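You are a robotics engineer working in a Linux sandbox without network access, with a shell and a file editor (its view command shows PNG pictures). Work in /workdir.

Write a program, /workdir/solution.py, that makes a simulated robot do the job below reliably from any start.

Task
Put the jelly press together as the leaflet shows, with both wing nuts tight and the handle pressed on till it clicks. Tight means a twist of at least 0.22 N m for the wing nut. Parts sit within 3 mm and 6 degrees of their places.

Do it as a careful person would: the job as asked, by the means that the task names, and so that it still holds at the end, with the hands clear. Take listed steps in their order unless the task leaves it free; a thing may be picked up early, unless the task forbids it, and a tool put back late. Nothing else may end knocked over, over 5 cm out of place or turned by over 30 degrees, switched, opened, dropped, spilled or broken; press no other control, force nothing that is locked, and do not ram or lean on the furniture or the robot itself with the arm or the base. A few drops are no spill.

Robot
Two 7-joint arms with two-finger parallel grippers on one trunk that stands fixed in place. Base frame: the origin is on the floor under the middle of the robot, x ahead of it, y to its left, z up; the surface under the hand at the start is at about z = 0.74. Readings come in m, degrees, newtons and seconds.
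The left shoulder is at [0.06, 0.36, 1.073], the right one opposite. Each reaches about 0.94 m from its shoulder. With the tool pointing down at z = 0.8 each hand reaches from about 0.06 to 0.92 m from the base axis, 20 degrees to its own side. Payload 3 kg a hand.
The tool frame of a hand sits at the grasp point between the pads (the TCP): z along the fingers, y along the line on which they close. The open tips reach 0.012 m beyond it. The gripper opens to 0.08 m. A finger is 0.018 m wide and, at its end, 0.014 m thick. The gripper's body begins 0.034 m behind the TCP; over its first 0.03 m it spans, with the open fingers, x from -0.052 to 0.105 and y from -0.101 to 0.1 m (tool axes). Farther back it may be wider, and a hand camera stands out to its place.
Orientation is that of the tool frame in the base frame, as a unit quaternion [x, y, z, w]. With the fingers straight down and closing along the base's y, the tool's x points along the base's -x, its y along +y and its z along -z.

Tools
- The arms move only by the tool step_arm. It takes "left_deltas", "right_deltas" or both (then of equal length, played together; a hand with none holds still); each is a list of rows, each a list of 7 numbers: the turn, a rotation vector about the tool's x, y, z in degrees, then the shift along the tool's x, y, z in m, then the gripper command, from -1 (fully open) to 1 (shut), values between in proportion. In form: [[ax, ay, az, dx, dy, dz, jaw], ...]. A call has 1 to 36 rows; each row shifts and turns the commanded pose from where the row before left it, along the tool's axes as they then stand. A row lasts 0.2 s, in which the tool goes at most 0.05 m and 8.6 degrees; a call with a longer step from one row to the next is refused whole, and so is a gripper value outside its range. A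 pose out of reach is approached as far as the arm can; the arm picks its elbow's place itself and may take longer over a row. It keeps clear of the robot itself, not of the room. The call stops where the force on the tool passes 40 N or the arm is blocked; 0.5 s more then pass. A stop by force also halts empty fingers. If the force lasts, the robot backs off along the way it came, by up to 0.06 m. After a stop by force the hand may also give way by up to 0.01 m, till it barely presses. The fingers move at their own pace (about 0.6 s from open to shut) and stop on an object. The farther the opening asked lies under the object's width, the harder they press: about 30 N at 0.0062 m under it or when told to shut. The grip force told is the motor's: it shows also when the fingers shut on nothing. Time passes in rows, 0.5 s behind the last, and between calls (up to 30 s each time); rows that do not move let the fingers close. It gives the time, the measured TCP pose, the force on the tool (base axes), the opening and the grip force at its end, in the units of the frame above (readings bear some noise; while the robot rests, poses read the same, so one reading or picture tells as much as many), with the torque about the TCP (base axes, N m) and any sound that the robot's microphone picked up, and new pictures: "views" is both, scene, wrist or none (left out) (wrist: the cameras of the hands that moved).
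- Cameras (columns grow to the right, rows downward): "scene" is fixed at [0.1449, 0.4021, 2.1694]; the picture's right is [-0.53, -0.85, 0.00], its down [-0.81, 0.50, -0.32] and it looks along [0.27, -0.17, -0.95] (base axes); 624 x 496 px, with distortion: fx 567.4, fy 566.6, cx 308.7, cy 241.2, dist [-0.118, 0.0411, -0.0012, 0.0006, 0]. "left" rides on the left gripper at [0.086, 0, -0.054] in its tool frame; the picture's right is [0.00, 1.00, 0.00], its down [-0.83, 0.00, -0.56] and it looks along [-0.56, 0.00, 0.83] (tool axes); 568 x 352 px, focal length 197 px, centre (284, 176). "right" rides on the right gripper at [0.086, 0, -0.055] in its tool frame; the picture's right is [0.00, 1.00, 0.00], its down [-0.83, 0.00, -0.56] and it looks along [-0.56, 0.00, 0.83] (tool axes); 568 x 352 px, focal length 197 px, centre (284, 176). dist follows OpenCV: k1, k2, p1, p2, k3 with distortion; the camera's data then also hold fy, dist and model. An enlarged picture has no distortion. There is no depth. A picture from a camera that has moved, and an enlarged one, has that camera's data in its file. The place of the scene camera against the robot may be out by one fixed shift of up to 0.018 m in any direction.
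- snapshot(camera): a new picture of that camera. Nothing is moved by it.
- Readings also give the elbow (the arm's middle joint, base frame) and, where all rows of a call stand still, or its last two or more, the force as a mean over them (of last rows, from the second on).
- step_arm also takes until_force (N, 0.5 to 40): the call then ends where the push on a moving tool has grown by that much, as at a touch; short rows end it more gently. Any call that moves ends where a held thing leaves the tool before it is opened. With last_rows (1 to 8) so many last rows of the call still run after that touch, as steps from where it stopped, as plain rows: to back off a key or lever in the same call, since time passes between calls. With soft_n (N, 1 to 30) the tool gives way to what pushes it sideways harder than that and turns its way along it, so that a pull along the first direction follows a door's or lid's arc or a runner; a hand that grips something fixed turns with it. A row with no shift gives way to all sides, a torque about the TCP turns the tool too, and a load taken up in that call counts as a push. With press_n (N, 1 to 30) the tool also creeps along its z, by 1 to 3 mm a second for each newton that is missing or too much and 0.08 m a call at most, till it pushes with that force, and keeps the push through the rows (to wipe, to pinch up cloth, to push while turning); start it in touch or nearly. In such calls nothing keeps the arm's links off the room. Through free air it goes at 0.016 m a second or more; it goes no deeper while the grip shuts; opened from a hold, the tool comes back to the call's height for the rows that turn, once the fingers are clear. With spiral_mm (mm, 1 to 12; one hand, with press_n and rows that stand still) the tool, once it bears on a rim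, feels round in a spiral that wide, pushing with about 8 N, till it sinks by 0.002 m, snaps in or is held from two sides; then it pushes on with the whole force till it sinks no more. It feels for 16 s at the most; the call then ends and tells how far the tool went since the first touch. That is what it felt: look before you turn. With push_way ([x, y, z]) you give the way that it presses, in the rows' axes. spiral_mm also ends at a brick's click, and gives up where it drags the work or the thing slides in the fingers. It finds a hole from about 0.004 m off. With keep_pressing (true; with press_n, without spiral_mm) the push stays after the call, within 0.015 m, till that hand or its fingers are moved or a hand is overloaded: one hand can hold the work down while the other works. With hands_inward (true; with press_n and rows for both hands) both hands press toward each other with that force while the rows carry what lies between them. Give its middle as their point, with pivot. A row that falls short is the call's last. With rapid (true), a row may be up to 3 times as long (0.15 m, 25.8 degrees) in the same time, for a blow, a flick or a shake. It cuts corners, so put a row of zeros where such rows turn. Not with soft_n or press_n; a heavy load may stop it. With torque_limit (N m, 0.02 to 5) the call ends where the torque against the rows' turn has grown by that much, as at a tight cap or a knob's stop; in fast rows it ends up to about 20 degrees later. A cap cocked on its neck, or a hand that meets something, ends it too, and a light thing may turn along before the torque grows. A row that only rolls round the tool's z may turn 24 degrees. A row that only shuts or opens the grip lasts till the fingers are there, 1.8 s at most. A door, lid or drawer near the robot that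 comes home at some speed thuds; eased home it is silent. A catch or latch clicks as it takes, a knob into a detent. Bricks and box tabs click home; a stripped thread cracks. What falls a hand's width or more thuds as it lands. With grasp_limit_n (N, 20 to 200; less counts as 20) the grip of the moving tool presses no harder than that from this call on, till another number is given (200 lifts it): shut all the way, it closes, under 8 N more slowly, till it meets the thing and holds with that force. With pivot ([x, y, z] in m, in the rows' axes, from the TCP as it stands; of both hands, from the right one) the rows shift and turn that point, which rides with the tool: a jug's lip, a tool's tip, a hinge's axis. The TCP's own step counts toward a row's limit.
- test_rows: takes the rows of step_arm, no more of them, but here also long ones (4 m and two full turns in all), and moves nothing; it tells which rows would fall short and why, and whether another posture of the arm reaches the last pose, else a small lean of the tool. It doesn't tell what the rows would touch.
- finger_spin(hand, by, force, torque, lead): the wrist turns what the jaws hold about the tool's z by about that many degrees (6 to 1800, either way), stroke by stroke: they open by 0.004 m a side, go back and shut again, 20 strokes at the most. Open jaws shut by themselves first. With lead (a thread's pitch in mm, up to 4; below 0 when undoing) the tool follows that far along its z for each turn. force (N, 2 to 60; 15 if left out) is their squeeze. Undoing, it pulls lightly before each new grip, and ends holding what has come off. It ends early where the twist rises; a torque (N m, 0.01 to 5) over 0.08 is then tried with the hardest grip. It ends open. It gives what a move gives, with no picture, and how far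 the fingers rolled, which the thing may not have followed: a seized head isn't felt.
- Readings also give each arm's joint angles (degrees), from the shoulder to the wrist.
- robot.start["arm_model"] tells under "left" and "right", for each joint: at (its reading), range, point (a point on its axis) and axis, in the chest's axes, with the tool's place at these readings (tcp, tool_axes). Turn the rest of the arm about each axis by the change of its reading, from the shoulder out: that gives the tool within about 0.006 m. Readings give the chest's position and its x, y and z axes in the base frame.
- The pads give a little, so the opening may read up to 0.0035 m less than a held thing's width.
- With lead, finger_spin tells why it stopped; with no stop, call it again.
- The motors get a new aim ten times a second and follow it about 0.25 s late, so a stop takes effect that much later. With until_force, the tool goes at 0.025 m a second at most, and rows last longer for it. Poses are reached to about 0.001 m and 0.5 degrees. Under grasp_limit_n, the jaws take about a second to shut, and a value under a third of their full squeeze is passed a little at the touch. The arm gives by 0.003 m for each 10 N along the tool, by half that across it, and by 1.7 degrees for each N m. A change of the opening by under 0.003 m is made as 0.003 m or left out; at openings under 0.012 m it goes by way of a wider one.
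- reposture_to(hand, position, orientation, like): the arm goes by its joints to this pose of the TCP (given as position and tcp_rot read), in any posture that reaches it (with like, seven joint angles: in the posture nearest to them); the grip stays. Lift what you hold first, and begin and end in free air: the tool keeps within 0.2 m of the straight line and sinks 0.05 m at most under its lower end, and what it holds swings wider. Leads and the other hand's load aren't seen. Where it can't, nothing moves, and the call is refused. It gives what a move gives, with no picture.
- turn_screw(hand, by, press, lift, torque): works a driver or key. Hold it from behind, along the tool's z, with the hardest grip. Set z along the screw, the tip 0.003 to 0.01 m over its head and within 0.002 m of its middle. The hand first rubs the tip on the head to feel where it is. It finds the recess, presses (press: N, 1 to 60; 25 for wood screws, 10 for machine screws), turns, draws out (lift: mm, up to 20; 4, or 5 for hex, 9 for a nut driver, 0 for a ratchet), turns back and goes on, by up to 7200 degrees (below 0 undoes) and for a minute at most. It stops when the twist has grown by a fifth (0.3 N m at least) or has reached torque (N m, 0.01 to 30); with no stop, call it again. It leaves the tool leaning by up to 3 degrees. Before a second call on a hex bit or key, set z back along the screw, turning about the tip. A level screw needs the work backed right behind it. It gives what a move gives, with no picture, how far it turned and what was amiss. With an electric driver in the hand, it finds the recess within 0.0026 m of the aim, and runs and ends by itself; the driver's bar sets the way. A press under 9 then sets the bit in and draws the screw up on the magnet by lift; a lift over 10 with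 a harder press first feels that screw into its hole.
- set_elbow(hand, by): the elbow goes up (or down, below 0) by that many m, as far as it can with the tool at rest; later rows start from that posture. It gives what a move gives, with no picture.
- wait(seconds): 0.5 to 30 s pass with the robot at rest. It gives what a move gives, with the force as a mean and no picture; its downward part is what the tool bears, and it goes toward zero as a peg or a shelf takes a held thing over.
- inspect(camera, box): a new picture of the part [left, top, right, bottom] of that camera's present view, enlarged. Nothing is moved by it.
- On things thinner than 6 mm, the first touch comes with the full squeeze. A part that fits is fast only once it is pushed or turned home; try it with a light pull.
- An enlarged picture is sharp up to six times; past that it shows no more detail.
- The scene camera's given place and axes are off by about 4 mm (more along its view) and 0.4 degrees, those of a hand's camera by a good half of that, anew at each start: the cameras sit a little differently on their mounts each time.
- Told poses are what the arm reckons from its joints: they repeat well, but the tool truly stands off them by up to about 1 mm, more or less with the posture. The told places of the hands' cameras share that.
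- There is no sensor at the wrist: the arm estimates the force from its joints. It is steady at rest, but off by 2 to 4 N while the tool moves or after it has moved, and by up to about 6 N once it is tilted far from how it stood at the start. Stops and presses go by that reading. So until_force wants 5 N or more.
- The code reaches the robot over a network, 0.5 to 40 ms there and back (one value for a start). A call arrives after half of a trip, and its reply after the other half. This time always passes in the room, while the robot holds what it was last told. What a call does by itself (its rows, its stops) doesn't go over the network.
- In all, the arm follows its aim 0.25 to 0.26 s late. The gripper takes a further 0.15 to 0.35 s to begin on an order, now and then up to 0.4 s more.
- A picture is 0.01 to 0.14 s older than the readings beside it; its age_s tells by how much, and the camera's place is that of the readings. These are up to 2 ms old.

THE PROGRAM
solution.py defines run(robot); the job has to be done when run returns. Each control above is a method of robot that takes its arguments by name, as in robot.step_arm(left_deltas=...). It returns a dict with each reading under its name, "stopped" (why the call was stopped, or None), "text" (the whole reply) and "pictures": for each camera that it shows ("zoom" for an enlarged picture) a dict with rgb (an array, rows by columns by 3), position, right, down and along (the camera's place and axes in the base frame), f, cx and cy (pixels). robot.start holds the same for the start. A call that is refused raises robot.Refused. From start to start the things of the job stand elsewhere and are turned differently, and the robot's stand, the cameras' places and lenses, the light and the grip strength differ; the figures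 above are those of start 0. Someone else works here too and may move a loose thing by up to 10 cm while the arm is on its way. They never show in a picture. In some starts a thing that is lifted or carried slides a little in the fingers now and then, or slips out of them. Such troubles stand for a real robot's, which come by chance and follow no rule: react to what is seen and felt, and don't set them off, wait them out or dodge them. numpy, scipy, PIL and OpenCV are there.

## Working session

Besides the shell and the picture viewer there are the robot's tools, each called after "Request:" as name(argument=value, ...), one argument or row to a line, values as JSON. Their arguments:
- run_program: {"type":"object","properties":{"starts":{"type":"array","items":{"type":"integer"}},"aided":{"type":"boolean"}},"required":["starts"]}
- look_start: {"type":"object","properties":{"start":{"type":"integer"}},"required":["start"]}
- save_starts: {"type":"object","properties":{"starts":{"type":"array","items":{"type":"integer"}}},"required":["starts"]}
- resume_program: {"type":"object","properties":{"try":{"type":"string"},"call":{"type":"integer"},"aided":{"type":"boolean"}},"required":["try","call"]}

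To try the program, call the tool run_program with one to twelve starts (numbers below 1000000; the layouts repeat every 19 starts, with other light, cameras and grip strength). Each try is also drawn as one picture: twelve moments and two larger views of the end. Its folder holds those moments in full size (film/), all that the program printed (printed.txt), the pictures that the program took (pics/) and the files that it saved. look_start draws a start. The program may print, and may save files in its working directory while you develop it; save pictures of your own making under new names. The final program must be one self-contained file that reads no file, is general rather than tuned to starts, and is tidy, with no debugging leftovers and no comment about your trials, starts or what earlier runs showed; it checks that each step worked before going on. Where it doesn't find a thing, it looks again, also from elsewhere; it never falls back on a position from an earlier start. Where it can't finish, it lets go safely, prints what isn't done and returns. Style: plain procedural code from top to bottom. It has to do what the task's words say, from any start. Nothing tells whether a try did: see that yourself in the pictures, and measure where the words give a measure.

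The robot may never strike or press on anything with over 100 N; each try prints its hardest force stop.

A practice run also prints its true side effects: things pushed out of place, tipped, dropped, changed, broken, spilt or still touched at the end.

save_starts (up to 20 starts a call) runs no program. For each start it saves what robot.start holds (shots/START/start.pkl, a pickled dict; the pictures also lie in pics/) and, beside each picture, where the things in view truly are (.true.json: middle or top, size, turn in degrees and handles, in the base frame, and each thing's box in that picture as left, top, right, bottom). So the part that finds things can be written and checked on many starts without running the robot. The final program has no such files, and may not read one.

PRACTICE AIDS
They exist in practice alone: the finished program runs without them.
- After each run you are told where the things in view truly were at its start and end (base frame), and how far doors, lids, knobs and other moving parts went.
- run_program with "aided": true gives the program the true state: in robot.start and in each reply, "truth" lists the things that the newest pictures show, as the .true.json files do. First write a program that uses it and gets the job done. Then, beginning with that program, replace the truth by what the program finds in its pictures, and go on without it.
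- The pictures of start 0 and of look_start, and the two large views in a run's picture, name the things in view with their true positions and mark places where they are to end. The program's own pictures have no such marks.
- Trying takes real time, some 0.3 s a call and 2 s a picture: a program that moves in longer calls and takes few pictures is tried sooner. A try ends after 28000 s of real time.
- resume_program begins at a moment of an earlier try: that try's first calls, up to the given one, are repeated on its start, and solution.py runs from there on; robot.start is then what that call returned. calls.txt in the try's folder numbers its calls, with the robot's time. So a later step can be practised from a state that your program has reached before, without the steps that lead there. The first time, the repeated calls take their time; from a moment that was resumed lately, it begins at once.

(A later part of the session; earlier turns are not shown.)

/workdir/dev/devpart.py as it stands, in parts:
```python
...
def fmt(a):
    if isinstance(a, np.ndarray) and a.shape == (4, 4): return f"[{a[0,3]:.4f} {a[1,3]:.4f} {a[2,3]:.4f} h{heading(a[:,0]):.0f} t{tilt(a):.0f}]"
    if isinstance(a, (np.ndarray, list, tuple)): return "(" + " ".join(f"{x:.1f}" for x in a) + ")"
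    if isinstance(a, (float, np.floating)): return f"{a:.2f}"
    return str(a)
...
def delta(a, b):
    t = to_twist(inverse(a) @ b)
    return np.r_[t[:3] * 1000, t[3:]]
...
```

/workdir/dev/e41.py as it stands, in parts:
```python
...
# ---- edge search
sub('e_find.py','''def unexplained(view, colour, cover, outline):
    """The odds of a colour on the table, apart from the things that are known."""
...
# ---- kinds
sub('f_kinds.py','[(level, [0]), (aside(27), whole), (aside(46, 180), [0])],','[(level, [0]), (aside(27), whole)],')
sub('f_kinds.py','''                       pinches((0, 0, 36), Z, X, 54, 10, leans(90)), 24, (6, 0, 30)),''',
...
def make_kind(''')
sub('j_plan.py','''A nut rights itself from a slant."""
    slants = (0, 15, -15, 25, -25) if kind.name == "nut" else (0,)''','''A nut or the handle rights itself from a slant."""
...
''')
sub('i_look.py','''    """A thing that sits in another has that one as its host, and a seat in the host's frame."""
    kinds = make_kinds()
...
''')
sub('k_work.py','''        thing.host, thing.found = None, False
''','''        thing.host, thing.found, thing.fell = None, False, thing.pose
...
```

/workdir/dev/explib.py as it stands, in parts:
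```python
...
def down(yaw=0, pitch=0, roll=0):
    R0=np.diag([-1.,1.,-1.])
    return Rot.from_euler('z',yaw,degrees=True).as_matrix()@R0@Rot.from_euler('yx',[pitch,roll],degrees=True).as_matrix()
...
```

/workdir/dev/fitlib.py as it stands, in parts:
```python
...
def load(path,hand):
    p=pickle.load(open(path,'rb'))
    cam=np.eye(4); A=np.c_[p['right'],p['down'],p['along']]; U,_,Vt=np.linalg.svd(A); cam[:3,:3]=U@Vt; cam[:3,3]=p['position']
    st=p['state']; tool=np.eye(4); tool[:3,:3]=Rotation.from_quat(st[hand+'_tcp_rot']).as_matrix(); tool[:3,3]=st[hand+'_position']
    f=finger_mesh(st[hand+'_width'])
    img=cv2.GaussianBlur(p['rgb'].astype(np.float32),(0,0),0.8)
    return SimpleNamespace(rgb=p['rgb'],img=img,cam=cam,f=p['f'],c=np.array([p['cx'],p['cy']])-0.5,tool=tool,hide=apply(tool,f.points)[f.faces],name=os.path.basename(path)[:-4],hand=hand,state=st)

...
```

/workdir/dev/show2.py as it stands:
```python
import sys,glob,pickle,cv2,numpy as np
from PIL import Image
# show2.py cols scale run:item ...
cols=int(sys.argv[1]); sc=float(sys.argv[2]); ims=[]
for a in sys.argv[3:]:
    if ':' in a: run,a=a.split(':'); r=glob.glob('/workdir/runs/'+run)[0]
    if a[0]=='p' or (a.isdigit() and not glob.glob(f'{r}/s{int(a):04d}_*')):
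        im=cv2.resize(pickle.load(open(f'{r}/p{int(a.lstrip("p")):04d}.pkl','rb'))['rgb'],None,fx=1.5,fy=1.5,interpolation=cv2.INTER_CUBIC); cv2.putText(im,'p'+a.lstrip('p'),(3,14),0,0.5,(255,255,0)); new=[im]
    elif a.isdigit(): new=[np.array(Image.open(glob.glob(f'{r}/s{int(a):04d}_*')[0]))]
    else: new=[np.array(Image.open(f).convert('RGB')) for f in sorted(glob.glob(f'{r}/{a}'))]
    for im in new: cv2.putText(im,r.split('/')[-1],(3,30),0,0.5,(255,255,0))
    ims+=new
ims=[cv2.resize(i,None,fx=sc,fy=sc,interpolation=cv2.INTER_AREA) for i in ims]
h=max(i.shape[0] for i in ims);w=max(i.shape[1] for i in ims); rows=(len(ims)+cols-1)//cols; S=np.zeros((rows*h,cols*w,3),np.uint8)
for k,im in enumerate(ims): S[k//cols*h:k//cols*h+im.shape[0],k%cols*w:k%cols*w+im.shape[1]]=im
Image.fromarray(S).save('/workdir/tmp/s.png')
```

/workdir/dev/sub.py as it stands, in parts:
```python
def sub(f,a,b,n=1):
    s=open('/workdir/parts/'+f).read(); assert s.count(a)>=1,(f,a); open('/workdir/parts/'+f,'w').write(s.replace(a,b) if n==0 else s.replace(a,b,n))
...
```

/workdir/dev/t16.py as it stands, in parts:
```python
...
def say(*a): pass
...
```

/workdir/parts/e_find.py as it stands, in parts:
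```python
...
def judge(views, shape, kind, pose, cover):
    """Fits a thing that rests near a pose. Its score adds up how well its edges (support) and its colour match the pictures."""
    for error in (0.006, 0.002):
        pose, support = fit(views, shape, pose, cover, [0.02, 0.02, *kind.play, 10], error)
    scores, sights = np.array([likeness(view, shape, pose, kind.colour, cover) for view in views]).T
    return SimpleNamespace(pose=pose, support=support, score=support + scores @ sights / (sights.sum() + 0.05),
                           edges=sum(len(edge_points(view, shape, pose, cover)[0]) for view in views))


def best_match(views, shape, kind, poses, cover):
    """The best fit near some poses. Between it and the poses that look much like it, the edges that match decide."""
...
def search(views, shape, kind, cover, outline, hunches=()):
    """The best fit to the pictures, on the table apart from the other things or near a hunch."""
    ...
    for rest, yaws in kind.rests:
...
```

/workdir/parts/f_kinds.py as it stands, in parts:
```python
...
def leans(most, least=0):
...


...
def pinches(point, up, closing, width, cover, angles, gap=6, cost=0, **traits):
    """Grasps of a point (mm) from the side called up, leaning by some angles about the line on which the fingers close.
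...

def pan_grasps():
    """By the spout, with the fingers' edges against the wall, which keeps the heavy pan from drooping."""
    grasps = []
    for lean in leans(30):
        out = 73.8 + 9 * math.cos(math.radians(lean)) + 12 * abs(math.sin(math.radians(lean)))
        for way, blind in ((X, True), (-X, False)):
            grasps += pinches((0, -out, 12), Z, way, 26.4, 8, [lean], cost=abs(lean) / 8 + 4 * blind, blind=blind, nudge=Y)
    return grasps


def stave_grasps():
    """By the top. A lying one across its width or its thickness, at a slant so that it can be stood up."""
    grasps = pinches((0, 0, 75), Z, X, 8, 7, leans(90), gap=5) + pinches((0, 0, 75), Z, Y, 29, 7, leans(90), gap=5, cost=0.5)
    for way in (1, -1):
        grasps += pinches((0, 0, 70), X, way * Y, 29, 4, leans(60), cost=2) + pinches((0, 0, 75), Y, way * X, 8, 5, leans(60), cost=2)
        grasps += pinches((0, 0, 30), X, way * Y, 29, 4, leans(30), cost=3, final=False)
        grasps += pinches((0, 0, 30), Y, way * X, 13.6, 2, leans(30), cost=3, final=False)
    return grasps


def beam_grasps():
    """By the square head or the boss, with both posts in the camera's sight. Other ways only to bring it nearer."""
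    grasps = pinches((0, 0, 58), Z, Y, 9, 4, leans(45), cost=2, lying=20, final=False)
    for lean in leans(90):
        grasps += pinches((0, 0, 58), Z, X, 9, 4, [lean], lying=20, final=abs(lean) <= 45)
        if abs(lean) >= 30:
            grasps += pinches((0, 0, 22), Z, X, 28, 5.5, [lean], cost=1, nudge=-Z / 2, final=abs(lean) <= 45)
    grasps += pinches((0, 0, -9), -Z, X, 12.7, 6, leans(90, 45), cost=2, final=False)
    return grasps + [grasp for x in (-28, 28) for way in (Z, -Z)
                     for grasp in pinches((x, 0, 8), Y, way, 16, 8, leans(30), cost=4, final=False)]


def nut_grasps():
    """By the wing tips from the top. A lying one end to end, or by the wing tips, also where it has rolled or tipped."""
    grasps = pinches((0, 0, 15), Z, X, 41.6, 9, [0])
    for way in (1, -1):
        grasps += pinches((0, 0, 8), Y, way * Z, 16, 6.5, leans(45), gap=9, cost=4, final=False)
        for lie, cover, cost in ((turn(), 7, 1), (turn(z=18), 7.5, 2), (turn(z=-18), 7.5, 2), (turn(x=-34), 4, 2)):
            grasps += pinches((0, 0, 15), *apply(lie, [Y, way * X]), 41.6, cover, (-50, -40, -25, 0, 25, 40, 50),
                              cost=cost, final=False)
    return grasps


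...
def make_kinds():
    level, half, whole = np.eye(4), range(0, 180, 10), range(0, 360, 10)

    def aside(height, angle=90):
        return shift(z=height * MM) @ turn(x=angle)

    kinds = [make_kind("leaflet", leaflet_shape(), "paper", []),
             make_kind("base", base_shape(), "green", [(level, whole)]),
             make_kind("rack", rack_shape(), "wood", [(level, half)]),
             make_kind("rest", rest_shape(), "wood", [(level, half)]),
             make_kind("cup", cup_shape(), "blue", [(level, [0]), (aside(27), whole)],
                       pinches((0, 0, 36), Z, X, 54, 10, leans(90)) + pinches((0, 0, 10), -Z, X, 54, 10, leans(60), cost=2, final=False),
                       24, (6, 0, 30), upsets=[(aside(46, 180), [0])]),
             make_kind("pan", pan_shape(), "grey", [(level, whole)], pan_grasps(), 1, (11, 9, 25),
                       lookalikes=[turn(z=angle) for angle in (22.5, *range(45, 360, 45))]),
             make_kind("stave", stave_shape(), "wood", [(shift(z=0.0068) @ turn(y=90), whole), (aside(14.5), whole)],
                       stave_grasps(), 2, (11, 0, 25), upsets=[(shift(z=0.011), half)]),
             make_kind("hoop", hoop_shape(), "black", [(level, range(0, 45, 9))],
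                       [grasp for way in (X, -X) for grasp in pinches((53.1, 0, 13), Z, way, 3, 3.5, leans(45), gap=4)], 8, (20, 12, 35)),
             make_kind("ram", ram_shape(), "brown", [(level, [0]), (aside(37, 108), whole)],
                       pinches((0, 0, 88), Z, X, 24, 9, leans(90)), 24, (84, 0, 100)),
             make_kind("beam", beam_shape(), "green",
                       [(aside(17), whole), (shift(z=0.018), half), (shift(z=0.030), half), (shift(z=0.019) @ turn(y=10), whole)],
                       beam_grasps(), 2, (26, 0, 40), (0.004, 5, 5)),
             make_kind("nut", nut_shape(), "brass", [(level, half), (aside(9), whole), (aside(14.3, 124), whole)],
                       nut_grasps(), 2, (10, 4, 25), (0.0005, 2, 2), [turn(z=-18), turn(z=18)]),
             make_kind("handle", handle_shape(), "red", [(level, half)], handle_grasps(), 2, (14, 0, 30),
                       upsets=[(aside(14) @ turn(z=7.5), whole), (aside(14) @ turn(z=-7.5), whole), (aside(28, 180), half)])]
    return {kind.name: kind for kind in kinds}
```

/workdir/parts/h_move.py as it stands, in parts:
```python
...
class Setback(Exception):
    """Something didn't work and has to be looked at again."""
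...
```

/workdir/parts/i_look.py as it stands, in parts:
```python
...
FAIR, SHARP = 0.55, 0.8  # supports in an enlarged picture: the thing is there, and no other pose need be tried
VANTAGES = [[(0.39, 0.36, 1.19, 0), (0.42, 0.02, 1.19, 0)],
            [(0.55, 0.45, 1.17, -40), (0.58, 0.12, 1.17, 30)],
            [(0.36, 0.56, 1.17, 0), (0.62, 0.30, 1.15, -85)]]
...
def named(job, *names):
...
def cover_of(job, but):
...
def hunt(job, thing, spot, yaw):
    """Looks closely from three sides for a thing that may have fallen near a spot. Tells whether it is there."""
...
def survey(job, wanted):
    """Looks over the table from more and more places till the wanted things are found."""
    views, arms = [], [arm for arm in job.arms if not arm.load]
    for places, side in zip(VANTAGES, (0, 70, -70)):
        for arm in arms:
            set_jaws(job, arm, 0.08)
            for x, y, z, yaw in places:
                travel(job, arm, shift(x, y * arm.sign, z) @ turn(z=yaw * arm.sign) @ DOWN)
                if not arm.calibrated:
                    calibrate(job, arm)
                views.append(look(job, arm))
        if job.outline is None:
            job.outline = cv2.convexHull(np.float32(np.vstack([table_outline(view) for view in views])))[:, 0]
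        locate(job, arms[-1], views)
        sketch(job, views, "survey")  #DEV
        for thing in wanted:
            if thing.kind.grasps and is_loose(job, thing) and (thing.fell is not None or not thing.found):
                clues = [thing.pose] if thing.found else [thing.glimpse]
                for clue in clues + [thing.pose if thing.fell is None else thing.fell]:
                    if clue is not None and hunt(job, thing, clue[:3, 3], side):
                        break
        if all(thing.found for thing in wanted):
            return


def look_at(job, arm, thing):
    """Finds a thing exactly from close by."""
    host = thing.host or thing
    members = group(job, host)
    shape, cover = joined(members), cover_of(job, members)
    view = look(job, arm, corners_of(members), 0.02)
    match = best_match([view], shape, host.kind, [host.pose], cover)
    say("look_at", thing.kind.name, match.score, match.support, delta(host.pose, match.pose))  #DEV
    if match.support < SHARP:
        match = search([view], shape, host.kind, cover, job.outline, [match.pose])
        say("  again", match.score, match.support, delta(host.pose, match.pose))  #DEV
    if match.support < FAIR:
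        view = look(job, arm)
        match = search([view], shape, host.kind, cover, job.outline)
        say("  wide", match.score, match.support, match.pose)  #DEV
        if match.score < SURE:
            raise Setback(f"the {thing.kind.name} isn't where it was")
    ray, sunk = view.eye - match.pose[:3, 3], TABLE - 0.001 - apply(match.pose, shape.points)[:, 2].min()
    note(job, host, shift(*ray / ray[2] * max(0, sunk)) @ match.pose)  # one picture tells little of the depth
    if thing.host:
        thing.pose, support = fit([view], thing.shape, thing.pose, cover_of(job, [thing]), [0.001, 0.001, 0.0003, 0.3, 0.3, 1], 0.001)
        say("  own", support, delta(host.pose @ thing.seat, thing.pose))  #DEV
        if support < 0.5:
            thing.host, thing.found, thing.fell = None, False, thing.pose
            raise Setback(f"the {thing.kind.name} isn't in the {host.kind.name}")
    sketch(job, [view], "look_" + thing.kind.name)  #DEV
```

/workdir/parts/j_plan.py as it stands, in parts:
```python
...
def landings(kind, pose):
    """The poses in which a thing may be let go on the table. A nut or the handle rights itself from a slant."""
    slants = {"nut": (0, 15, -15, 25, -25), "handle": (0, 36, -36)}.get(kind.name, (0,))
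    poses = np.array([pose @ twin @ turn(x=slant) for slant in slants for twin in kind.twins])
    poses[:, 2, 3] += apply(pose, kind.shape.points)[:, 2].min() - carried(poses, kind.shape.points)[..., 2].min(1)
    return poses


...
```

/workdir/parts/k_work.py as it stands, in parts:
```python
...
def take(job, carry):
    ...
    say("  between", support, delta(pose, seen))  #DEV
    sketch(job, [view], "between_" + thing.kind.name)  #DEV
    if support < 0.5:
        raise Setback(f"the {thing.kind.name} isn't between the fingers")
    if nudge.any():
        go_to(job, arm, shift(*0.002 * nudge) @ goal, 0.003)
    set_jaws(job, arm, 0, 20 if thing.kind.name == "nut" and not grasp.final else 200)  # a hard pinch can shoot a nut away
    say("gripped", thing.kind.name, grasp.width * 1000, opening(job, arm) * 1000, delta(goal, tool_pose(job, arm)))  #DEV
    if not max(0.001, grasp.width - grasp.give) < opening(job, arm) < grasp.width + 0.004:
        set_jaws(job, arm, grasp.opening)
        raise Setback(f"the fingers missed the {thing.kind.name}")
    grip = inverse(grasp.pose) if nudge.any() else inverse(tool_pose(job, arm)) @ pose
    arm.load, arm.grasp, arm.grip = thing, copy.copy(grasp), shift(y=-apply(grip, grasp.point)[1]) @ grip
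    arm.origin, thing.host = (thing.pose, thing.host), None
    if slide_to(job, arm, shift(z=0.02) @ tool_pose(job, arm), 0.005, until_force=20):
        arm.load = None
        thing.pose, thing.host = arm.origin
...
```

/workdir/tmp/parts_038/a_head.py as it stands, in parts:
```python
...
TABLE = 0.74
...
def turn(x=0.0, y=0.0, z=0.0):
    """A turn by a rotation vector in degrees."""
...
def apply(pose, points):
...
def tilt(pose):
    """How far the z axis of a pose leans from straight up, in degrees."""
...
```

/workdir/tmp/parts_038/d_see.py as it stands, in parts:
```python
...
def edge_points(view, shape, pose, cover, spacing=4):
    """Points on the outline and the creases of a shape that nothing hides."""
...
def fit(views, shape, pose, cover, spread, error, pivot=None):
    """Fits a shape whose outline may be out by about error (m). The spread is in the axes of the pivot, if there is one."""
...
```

View /workdir/tmp/s.png

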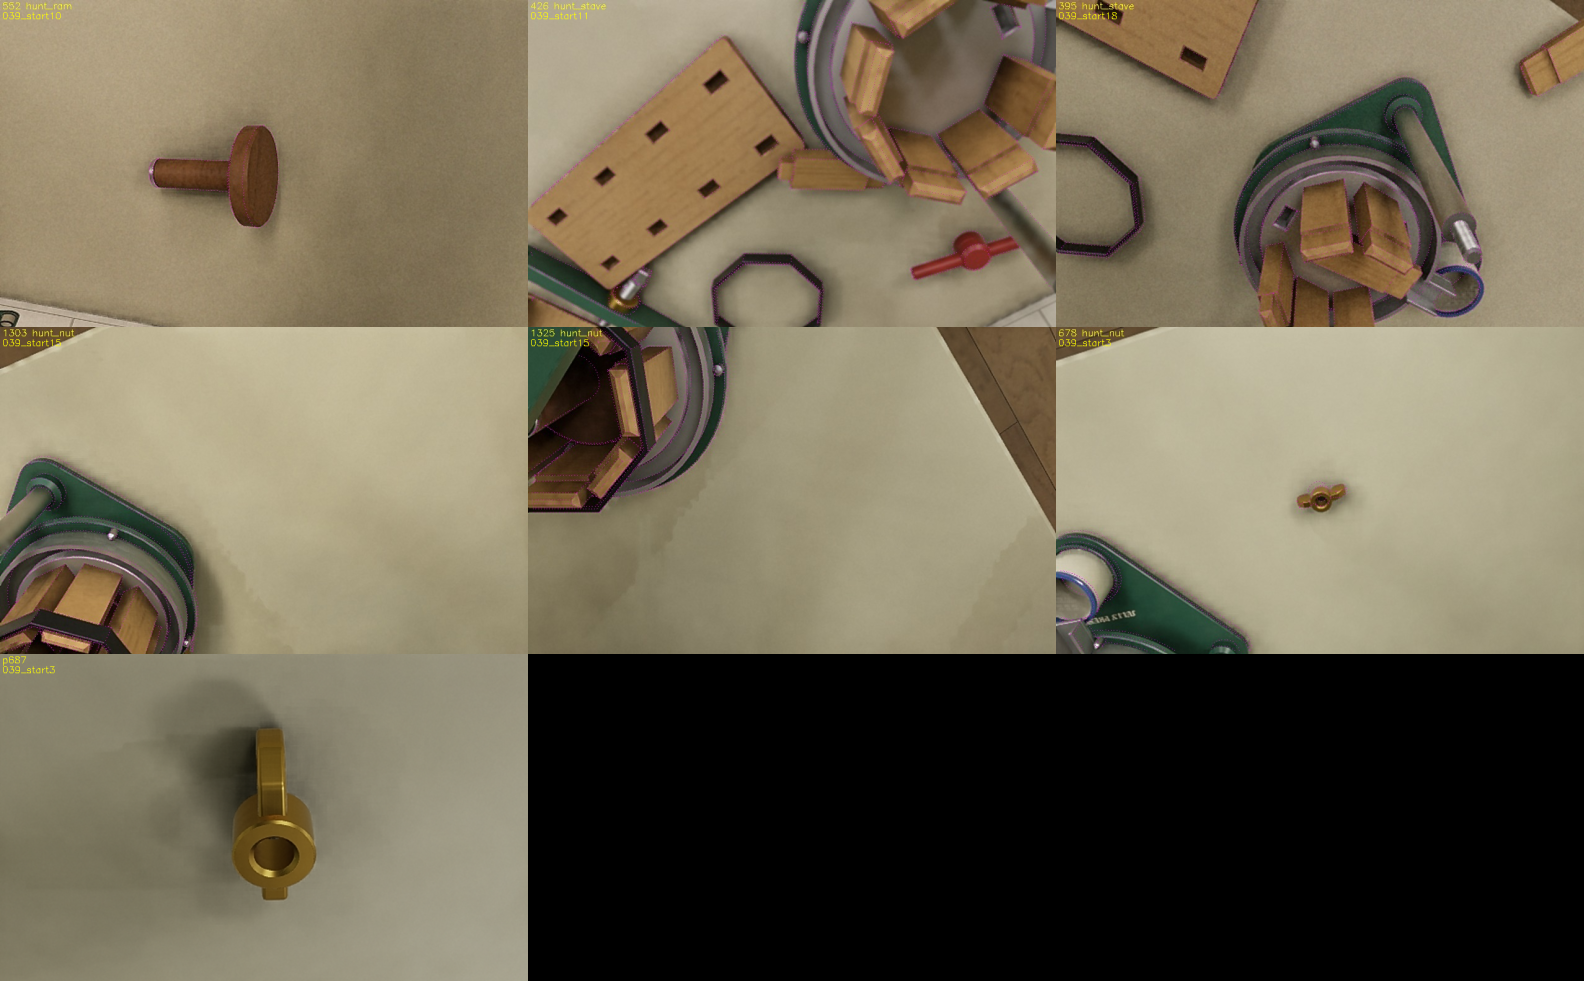

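View /workdir/tmp/s2.png

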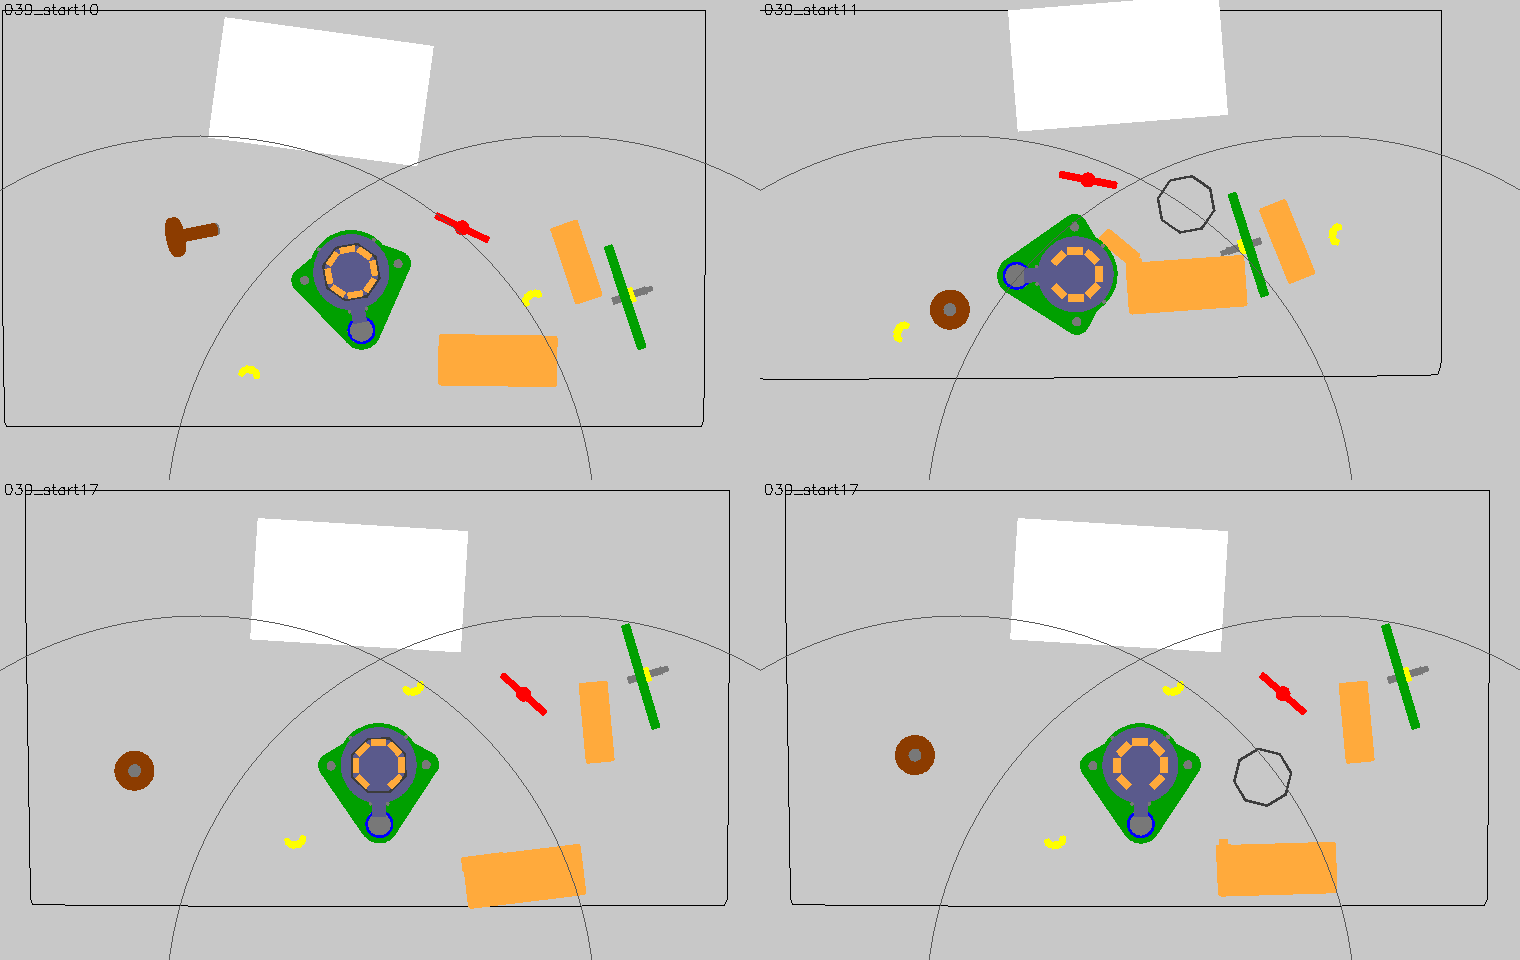

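```bash
cd /workdir; ls runs/039_start5 | grep -v -E "^[pcst][0-9]{4}" ; for r in 034 035 036; do for d in runs/${r}_*; do echo -n "$d: "; grep -E "PLAN nut|gripped nut|SETBACK.*nut" $d/log.txt | awk '/PLAN/{p=$6"/"$7} /gripped/{printf "%s:%s ", p, $5} /SETBACK/{printf "[%s %s] ", $5,$6}'; echo; done; done | cut -c1-200
```

```text
calls.txt
film
film.png
log.txt
pics
printed.txt
solution.py
texts.txt
trace.txt
runs/034_start0: 41.60/2.00:41.40 41.60/0.00:41.20 [slipped out] 41.60/2.39:40.50 41.60/0.00:41.20 41.60/1.39:41.40 41.60/2.39:40.60 41.60/0.00:41.20 
runs/034_start1: 41.60/1.39:41.50 41.60/0.00:41.20 41.60/1.39:41.50 41.60/0.00:41.20 
runs/034_start12: 41.60/1.39:41.40 41.60/0.00:41.40 [isn't between] 16.00/4.56:14.80 41.60/2.39:40.30 41.60/0.00:41.00 
runs/034_start13: 41.60/1.39:41.40 41.60/0.00:41.10 41.60/2.00:41.40 41.60/0.00:41.10 
runs/034_start16: 41.60/1.39:41.30 41.60/0.00:40.90 41.60/2.00:41.30 [slipped out] 41.60/3.56:40.90 41.60/0.00:40.90 
runs/034_start17: 41.60/1.39:41.10 41.60/0.00:41.00 41.60/3.56:41.40 16.00/4.14:17.40 41.60/2.39:40.50 41.60/0.00:41.00 
runs/034_start2: 41.60/2.00:41.30 41.60/0.00:41.30 41.60/1.39:41.30 41.60/2.39:40.50 [isn't between] 41.60/0.00:41.30 
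runs/034_start3: 
runs/034_start5: 41.60/1.39:41.40 41.60/2.39:40.30 41.60/0.00:41.20 16.00/4.14:16.60 41.60/3.56:40.90 41.60/0.00:41.20 
runs/034_start7: 41.60/2.00:41.60 41.60/0.00:41.20 41.60/3.56:41.40 41.60/0.00:41.20 
runs/034_start8: 41.60/2.00:41.40 [isn't between] 41.60/0.00:41.10 41.60/1.00:41.40 41.60/2.39:40.10 41.60/0.00:41.10 
runs/034_start9: 41.60/1.39:40.60 41.60/0.00:41.30 41.60/1.39:41.40 [isn't between] 41.60/0.00:41.30 
runs/035_start101: 41.60/3.56:40.70 [doesn't come] 41.60/1.39:41.60 16.00/4.14:16.80 41.60/3.56:41.20 41.60/0.00:40.90 16.00/4.14:16.80 16.00/4.14:17.40 41.60/2.39:40.30 41.60/0.00:40.90 
runs/035_start104: 
runs/035_start105: 41.60/1.39:41.30 41.60/0.00:41.30 41.60/1.39:41.30 16.00/4.14:17.30 41.60/2.39:40.20 41.60/0.00:41.30 
runs/035_start106: 41.60/1.39:41.40 41.60/0.00:41.00 41.60/2.00:41.40 41.60/0.00:41.00 
runs/035_start109: 
runs/035_start110: 
runs/035_start111: 41.60/1.39:41.30 41.60/0.00:41.00 35.27/9.30:16.80 41.60/3.00:40.30 41.60/0.00:41.00 
runs/035_start112: 41.60/1.39:41.40 41.60/0.00:41.00 41.60/3.56:41.40 16.00/4.14:17.60 41.60/2.00:41.40 41.60/2.39:40.30 41.60/0.00:41.00 
runs/035_start113: 41.60/1.39:41.30 41.60/0.00:41.00 41.60/1.00:41.30 41.60/2.39:40.60 41.60/0.00:41.00 
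runs/035_start95: 41.60/1.00:41.30 41.60/2.39:40.00 41.60/0.00:41.20 [slipped out] 41.60/0.00:41.20 16.00/4.14:16.20 16.00/4.56:18.30 41.60/2.39:40.20 41.60/0.00:41.20 
runs/035_start98: 16.00/4.14:16.60 41.60/2.39:40.60 41.60/0.00:41.00 28.69/9.31:15.70 41.60/2.39:40.30 41.60/0.00:41.00 
runs/035_start99: 41.60/1.39:41.30 41.60/0.00:41.00 41.60/1.00:41.30 16.00/4.14:16.80 41.60/2.39:40.20 41.60/0.00:41.00 
runs/036_start115: 41.60/1.39:41.40 41.60/0.00:41.00 [can bring] 41.60/2.39:40.30 41.60/0.00:41.00 
runs/036_start116: 41.60/1.39:41.30 41.60/2.39:40.20 41.60/0.00:41.00 41.60/2.00:41.30 41.60/0.00:41.00 
runs/036_start117: 41.60/3.00:41.10 41.60/2.39:40.20 41.60/0.00:41.10 14.59/7.34:12.90 41.60/3.56:40.80 41.60/0.00:41.10 
runs/036_start118: 41.60/1.39:41.40 41.60/0.00:41.30 41.60/1.00:41.40 16.00/4.14:17.00 41.60/2.39:40.10 41.60/0.00:41.30 
runs/036_start119: 41.60/1.39:41.40 16.00/4.14:18.50 41.60/2.39:40.30 41.60/0.00:41.20 16.00/4.14:17.10 41.60/2.39:40.60 41.60/0.00:41.20 
runs/036_start120: 41.60/3.56:41.40 41.60/0.00:41.10 41.60/1.39:41.40 16.00/4.56:18.90 41.60/2.39:40.30 41.60/0.00:41.10 
runs/036_start123: 
runs/036_start124: 41.60/1.39:41.50 41.60/0.00:41.30 16.00/4.14:18.00 41.60/2.39:40.50 41.60/0.00:41.30 
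runs/036_start125: 41.60/1.39:41.30 41.60/0.00:41.30 16.00/4.14:18.00 41.60/2.39:41.30 41.60/2.39:41.30 41.60/2.39:41.30 41.60/2.39:40.30 41.60/0.00:41.30 
runs/036_start128: 41.60/1.39:41.40 41.60/0.00:41.20 41.60/1.00:41.40 16.00/4.14:16.80 16.00/4.14:17.10 16.00/4.14:17.40 41.60/2.39:40.30 [doesn't come] 41.60/3.56:40.90 41.60/0.00:40.90 
runs/036_start129: 41.60/1.39:41.40 41.60/0.00:41.30 41.60/3.56:41.40 41.60/0.00:41.30 
runs/036_start132: 
```

```bash
cd /workdir; python dev/show2.py 3 0.62 039_start11:1023 039_start5:957 p962 039_start15:1277 1132 039_start17:1259; grep -E "^ (95[7-9]|96[0-6]) " runs/039_start5/log.txt | cut -c1-160
```

```text
 957   between 0.76 (-0.4 0.2 0.6 1.8 -0.4 0.3)
 958 gripped nut 41.60 40.50 (-0.9 0.5 -0.1 -0.2 0.1 0.3)
 963   load 0.75 (-0.3 0.2 -0.0 -1.9 -0.7 1.5)
 965   STOP stopped in row 3 (right hand): the held thing left the tool; the commanded pose is now the measured one
 965   HEARD heard: thud
 965 SETBACK the right hand didn't get through
 966 SETBACK the nut slipped out of the fingersTraceback (most recent call last):
  File "/workdir/dev/show2.py", line 8, in <module>
    im=cv2.resize(pickle.load(open(f'{r}/p{int(a.lstrip("p")):04d}.pkl','rb'))['rgb'],None,fx=1.5,fy=1.5,interpolation=cv2.INTER_CUBIC); cv2.putText(im,'p'+a.lstrip('p'),(3,14),0,0.5,(255,255,0)); new=[im]
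                              ~~~~^^^^^^^^^^^^^^^^^^^^^^^^^^^^^^^^^^^^^^^^^^^
FileNotFoundError: [Errno 2] No such file or directory: '/workdir/runs/039_start5/p0962.pkl'
```

```bash
cd /workdir/dev; cat > t46.py <<'E'
from lib import *
import re
rows=[]
for d in sorted(glob.glob('/workdir/runs/03[56]_*')):
    L=open(d+'/log.txt').read().splitlines()
    for i,l in enumerate(L):
        if 'gripped nut' in l:
            c=int(l.split()[0])-1
            f=f'{d}/p{c:04d}.pkl'
            if not os.path.exists(f): continue
            p=pickle.load(open(f,'rb')); T=state_tool(p['state'],p['side'])
            P=min([x[1] for x in p['things'] if x[0]=='nut' and x[1] is not None],key=lambda P:np.linalg.norm(P[:3,3]-T[:3,3]))
            if tilt(P)>45:
                plan=[x for x in L[:i] if 'PLAN' in x][-1].split()
                rows.append((abs(math.degrees(math.asin(P[2,0]))),tilt(P),(P[2,3]-TABLE)*1e3,plan[5],plan[6],l.split()[4],d[-12:],c))
for r in sorted(rows): print('%.1f %.0f %.1f'%r[:3],*r[3:])
E
python t46.py | awk '{printf "%s | ", $0; if (NR%2==0) print ""}'
```

```text
0.0 89 8.0 41.60 1.39 41.40 036_start118 355 | 0.0 124 13.3 41.60 2.39 41.30 036_start125 565 | 
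0.0 89 8.1 41.60 1.39 41.30 /035_start99 369 | 0.0 89 8.0 41.60 1.39 41.40 036_start128 318 | 
0.1 89 8.8 41.60 1.39 41.30 036_start125 356 | 0.1 89 7.7 41.60 1.39 41.30 035_start111 326 | 
0.1 124 13.8 41.60 2.00 41.40 035_start112 532 | 0.1 90 8.0 41.60 2.00 41.30 036_start116 482 | 
0.1 89 8.4 41.60 1.39 41.50 036_start124 344 | 0.1 89 8.9 41.60 1.39 41.30 035_start113 344 | 
0.2 91 8.1 41.60 1.39 41.40 036_start119 333 | 0.2 89 8.9 41.60 1.39 41.30 035_start105 326 | 
0.2 93 8.9 14.59 7.34 12.90 036_start117 496 | 0.2 91 8.0 41.60 1.00 41.30 035_start113 470 | 
0.3 90 8.6 41.60 2.00 41.40 035_start106 497 | 0.3 91 8.3 41.60 3.56 41.40 035_start112 472 | 
0.3 89 8.0 41.60 3.56 41.40 036_start129 475 | 0.4 89 8.6 41.60 1.39 41.40 035_start106 367 | 
0.4 91 8.1 41.60 1.00 41.40 036_start118 491 | 0.4 89 8.0 41.60 1.39 41.40 036_start129 357 | 
0.4 89 9.8 41.60 1.39 41.40 035_start112 349 | 0.4 89 7.5 16.00 4.14 16.60 /035_start98 338 | 
0.5 89 9.8 41.60 1.39 41.40 036_start115 344 | 0.5 124 13.4 41.60 2.39 41.30 036_start125 593 | 
0.6 91 8.1 41.60 1.00 41.30 /035_start99 498 | 0.6 90 8.5 16.00 4.14 16.20 /035_start95 513 | 
0.7 89 9.0 16.00 4.14 18.50 036_start119 360 | 0.7 89 8.6 41.60 3.56 40.70 035_start101 338 | 
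0.8 91 8.2 41.60 1.00 41.30 /035_start95 328 | 0.9 89 8.0 41.60 3.00 41.10 036_start117 344 | 
1.0 89 8.0 41.60 3.56 41.40 036_start120 432 | 1.0 89 8.4 41.60 1.00 41.40 036_start128 445 | 
1.1 90 8.3 16.00 4.14 18.00 036_start124 473 | 1.1 123 13.3 41.60 2.39 41.30 036_start125 529 | 
1.2 90 7.9 41.60 1.39 41.30 035_start105 448 | 1.6 90 8.0 41.60 1.39 41.40 036_start120 560 | 
1.8 90 8.3 28.69 9.31 15.70 /035_start98 494 | 1.9 90 7.0 41.60 1.39 41.60 035_start101 363 | 
2.7 91 8.4 41.60 1.39 41.30 036_start116 333 | 3.0 89 8.1 16.00 4.14 18.00 036_start125 499 | 
14.0 89 8.0 16.00 4.14 16.80 036_start128 473 | 14.5 89 8.0 16.00 4.14 17.10 036_start119 518 | 
14.7 89 7.4 16.00 4.14 16.80 035_start101 396 | 14.8 89 8.3 16.00 4.14 17.40 036_start128 524 | 
14.8 89 6.5 16.00 4.14 16.80 035_start101 560 | 15.0 89 7.4 41.60 2.39 40.60 /035_start98 366 | 
15.0 89 7.9 41.60 2.39 40.30 /035_start98 525 | 15.1 89 8.8 41.60 2.39 40.00 /035_start95 355 | 
15.1 89 9.3 41.60 2.39 40.30 035_start112 559 | 15.2 89 8.0 41.60 2.39 40.10 036_start118 539 | 
15.3 90 8.2 16.00 4.56 18.30 /035_start95 545 | 15.5 89 8.6 41.60 2.39 40.20 /035_start95 573 | 
15.5 89 8.0 41.60 2.39 40.30 036_start119 388 | 15.5 89 8.2 41.60 2.39 40.20 /035_start99 548 | 
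15.7 89 8.6 41.60 2.39 40.30 036_start115 498 | 15.7 90 7.0 16.00 4.14 17.40 035_start101 589 | 
15.7 88 8.6 41.60 2.39 40.20 036_start116 359 | 15.8 89 8.0 16.00 4.14 17.30 035_start105 479 | 
16.0 89 8.0 41.60 2.39 40.30 036_start125 617 | 16.0 89 8.0 41.60 2.39 40.20 036_start117 368 | 
16.0 90 7.3 35.27 9.30 16.80 035_start111 470 | 16.0 89 8.3 41.60 2.39 40.30 036_start128 550 | 
16.0 89 8.0 41.60 2.39 40.50 036_start124 502 | 16.1 90 8.8 41.60 2.39 40.60 035_start113 498 | 
16.1 89 7.8 16.00 4.14 17.60 035_start112 498 | 16.2 89 8.1 16.00 4.56 18.90 036_start120 585 | 
16.3 90 9.0 41.60 2.39 40.20 035_start105 506 | 16.3 90 8.3 16.00 4.14 16.80 /035_start99 522 | 
16.3 89 7.6 41.60 2.39 40.30 035_start101 614 | 16.5 89 8.1 16.00 4.14 17.00 036_start118 515 | 
16.5 90 7.4 41.60 3.00 40.30 035_start111 497 | 16.8 89 8.1 16.00 4.14 17.10 036_start128 497 | 
17.1 89 8.0 41.60 2.39 40.60 036_start119 542 | 17.2 90 8.5 41.60 3.56 40.90 036_start128 578 | 
17.2 90 9.1 41.60 2.39 40.30 036_start120 612 | 18.6 89 9.1 41.60 3.56 40.80 036_start117 523 | 
19.9 89 7.2 41.60 3.56 41.20 035_start101 426 | 
```

```bash
cd /workdir; cp -r parts tmp/parts_039; cd dev; cat sub.py; cat > e42.py <<'E'
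from sub import *
sub('f_kinds.py','''((turn(), 7, 1), (turn(z=18), 7.5, 2), (turn(z=-18), 7.5, 2), (turn(x=-34), 4, 2)):''',
 '''((turn(), 7, 1), (turn(z=16), 7, 2), (turn(z=-16), 7, 2), (turn(x=-34), 4, 2), (turn(x=-90), 5, 2)):''')
sub('f_kinds.py','''nut_grasps(), 2, (10, 4, 25), (0.0005, 2, 2), [turn(z=-18), turn(z=18)]),''',
 '''nut_grasps(), 2, (10, 4, 25), (0.0005, 2, 2), [turn(z=-16), turn(z=16)], [(aside(21.6, 180), half)]),''')
sub('f_kinds.py','''pinches((0, 0, 88), Z, X, 24, 9, leans(90)), 24, (84, 0, 100)),''','''ram_grasps(), 24, (84, 0, 100)),''')
sub('f_kinds.py','''def beam_grasps():''','''def ram_grasps():
    """By the end of the stem, from the side where it lies."""
    return (pinches((0, 0, 88), Z, X, 24, 9, leans(90))
            + pinches((0, 0, 78), apply(turn(x=-18), Y), X, 24, 7, leans(60), cost=2, final=False))


def beam_grasps():''')
sub('f_kinds.py','''                       pinches((0, 0, 36), Z, X, 54, 10, leans(90)) + pinches((0, 0, 10), -Z, X, 54, 10, leans(60), cost=2, final=False),
                       24, (6, 0, 30), upsets=[(aside(46, 180), [0])]),''','''                       cup_grasps(), 24, (6, 0, 30), upsets=[(aside(46, 180), [0])]),''')
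sub('f_kinds.py','''def pan_grasps():''','''def cup_grasps():
    """By the rim, or by the bottom where it is upside down."""
    return pinches((0, 0, 36), Z, X, 54, 10, leans(90)) + pinches((0, 0, 10), -Z, X, 54, 10, leans(60), cost=2, final=False)


def pan_grasps():''')
sub('f_kinds.py','''        grasps += pinches((0, 0, 30), X, way * Y, 29, 4, leans(30), cost=3, final=False)
        grasps += pinches((0, 0, 30), Y, way * X, 13.6, 2, leans(30), cost=3, final=False)
''','''        for height, cost in ((30, 3), (7, 5)):
            grasps += pinches((0, 0, height), X, way * Y, 29, 4, leans(30), cost=cost, final=False)
            grasps += pinches((0, 0, height), Y, way * X, 13.6, 2, leans(30), cost=cost, final=False)
''')
sub('j_plan.py','''    slants = {"nut": (0, 15, -15, 25, -25), "handle": (0, 36, -36)}.get(kind.name, (0,))
    poses = np.array([pose @ twin @ turn(x=slant) for slant in slants for twin in kind.twins])
''','''    slants = {"nut": (0, 15, -15, 25, -25), "handle": (0, 18, -18, 36, -36)}.get(kind.name, (0,))
    poses = np.array([pose @ twin @ turn(x=slant) for slant in slants for twin in kind.twins])
    poses[[tilt(other) > max(tilt(pose), 20) + 19 for other in poses]] = pose
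''')
sub('k_work.py','''< grasp.width + 0.004:''','''< grasp.width + 0.006:''')
sub('e_find.py','''    return SimpleNamespace(pose=pose, support=support, score=support + scores @ sights / (sights.sum() + 0.05),
                           edges=sum(len(edge_points(view, shape, pose, cover)[0]) for view in views))
''','''    edges = sum(len(edge_points(view, shape, pose, cover)[0]) for view in views)
    support *= min(1, edges / 25)
    return SimpleNamespace(pose=pose, support=support, score=support + scores @ sights / (sights.sum() + 0.05), edges=edges)
''')
sub('i_look.py','''    say("look_at", thing.kind.name, match.score, match.support, delta(host.pose, match.pose))  #DEV
    if match.support < SHARP:
        match = search([view], shape, host.kind, cover, job.outline, [match.pose])
        say("  again", match.score, match.support, delta(host.pose, match.pose))  #DEV
    if match.support < FAIR:
''','''    say("look_at", thing.kind.name, match.score, match.support, delta(host.pose, match.pose))  #DEV
    for error in () if host.fell is None else (0.002, 0.006):  # it may lean on something
        pose, support = fit([view], shape, host.pose, cover, [0.003, 0.003, 0.002, 2, 2, 3], error)
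        if support > match.support:
            match.pose, match.support = pose, support
            say("  leaning", match.support, delta(host.pose, match.pose))  #DEV
    if match.support < SHARP:
        other = search([view], shape, host.kind, cover, job.outline, [match.pose])
        match = other if host.fell is None or other.support > match.support + 0.1 else match
        say("  again", match.score, match.support, delta(host.pose, match.pose))  #DEV
    if match.support < 0.62 and host.fell is not None:
        raise Setback(f"the {thing.kind.name} isn't as it was")
    if match.support < FAIR:
''')
sub('i_look.py','''                clues = [thing.pose] if thing.found else [thing.glimpse]
                for clue in clues + [thing.pose if thing.fell is None else thing.fell]:
                    if clue is not None and hunt(job, thing, clue[:3, 3], side):
                        break
''','''                clues = [thing.pose if thing.found else thing.glimpse, thing.pose if thing.fell is None else thing.fell]
                if not any(hunt(job, thing, clue[:3, 3], side) for clue in clues if clue is not None):
                    thing.found &= places is VANTAGES[-1]  # a doubtful find waits for the other views
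''')
E
python e42.py; cat > t47.py <<'E'
from lib import *
for r,c in (('039_start1',336),('039_start1',389)):
    v,job=loadp(f'/workdir/runs/{r}/p{c:04d}.pkl'); job.outline=at_call(r,c).outline
    for t in named(job,'stave'):
        if t.host is None and t.found and tilt(t.pose)>3:
            cov=cover_of(job,[t]); m=best_match([v],t.shape,t.kind,[t.pose],cov); m=search([v],t.shape,t.kind,cov,job.outline,[m.pose]); print(m.score,m.support,m.edges,fmt(m.pose))
E
python t47.py; cat t16.py | cut -c1-220; cat t43.py | cut -c1-220; cat t25.py | cut -c1-220
```

```text
def sub(f,a,b,n=1):
    s=open('/workdir/parts/'+f).read(); assert s.count(a)>=1,(f,a); open('/workdir/parts/'+f,'w').write(s.replace(a,b) if n==0 else s.replace(a,b,n))
def func(f,name,new):
    """replaces a top-level function"""
    import re
    s=open('/workdir/parts/'+f).read(); i=s.index('\ndef '+name+'(')+1; m=re.search(r'\n\n\n(?=\S)',s[i:]); j=i+m.start()+1 if m else len(s)
    open('/workdir/parts/'+f,'w').write(s[:i]+new.strip('\n')+'\n'+s[j:] if new else s[:i]+s[j+2:])
0.92 0.92 23 [0.4120 -0.3482 0.7545 h-0 t90]
0.96 0.96 24 [0.4118 -0.3445 0.7545 h-0 t90]
from lib import *
def say(*a): pass
def chainplan(job,t,place,label):
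    print('==',label,t.kind.name,fmt(t.pose))
    for _ in range(4):
        t0=time.time(); c=plan(job,t,place)
        if c.cost==np.inf: print('   NO PLAN'); return
        g=c.grasp; arm=c.arm; goal=pose_of(c.place)@c.twin@g.pose
        print(f'   cost {c.cost:.1f} {arm.side} w{g.width*1e3:.0f} open{g.opening*1e3:.0f} gc{g.cost:.1f} from {fmt(c.start)} to {fmt(goal)} thing {fmt(pose_of(c.place)@c.twin)} {time.time()-t0:.0f}s')
        for pose,name in ((arm.park,'park'),(c.start,'start')):
            q=solve(arm,pose[None])[0][0]; job.now[arm.side+'_joint angles']=q; job.now[arm.side+'_position']=pose[:3,3]; job.now[arm.side+'_tcp_rot']=Rotation.from_matrix(pose[:3,:3]).as_quat()
            try:
                if name=='park': arm.jaw=1-g.opening/.04; route(job,arm,shift(z=.07)@c.start)
                else:
                    arm.load,arm.grip,arm.jaw=t,inverse(g.pose),1; route(job,arm,shift(z=c.place.rise)@goal)
            except Setback as e: print('     ',name,e)
            arm.load=None
        if c.place is place: return
        t.pose=pose_of(c.place); t.host,t.seat=c.place.host,c.place.seat
if __name__=='__main__':
    job=at_call('028_start3',479); chainplan(job,named(job,'nut')[1],leaflet_steps(job)[14][1],'3')
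    job=layout(17); build_up(job,13); chainplan(job,max(named(job,'nut'),key=lambda t:t.pose[0,3]),leaflet_steps(job)[14][1],'17')
    job=layout(6); build_up(job,15); chainplan(job,named(job,'handle')[0],leaflet_steps(job)[15][1],'6')
    for k in (0,1):
        job=at_call('028_start7',358); chainplan(job,named(job,'nut')[k],leaflet_steps(job)[13][1],'7')
        job=at_call('028_start5',341); chainplan(job,named(job,'nut')[k],leaflet_steps(job)[13][1],'5')
    for lie in (shift(z=.009)@turn(x=90)@turn(z=18),shift(z=.0143)@turn(x=124)):
        job=at_call('028_start7',358); t=named(job,'nut')[0]; t.pose=shift(.48,.37,.74)@turn(z=-30)@lie; chainplan(job,t,leaflet_steps(job)[13][1],'odd')
from t16 import *
import sys
R=np.random.default_rng(int(sys.argv[1]))
idx={'cup':0,'stave':9,'handle':15}
for s in map(int,sys.argv[2:]):
  for name,ups in (('cup',[0]),('handle',[0,2])):
    for u in ups:
        job=layout(s); build_up(job,idx[name]); t=named(job,name)[0]; place=leaflet_steps(job)[idx[name]][1]
        t.pose=shift(*t.pose[:2,3],TABLE)@turn(z=R.uniform(0,360))@t.kind.upsets[u][0]
        chainplan(job,t,place,f'L{s}'); sys.stdout.flush()
from t16 import *
import sys
for s in map(int,sys.argv[1:]):
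    job=layout(s)
    for k,(name,place) in enumerate(leaflet_steps(job)):
        loose=[t for t in named(job,name) if t.host is not place.host]
        if name=='stave' and k not in (2,9): t=loose[0]
        else:
            t=min(loose[:3],key=lambda t:plan(job,t,place).cost) if len(loose)>1 else loose[0]
            chainplan(job,t,place,f'L{s}')
        t.host,t.seat=place.host,place.seat; t.pose=pose_of(place)
    sys.stdout.flush()
```

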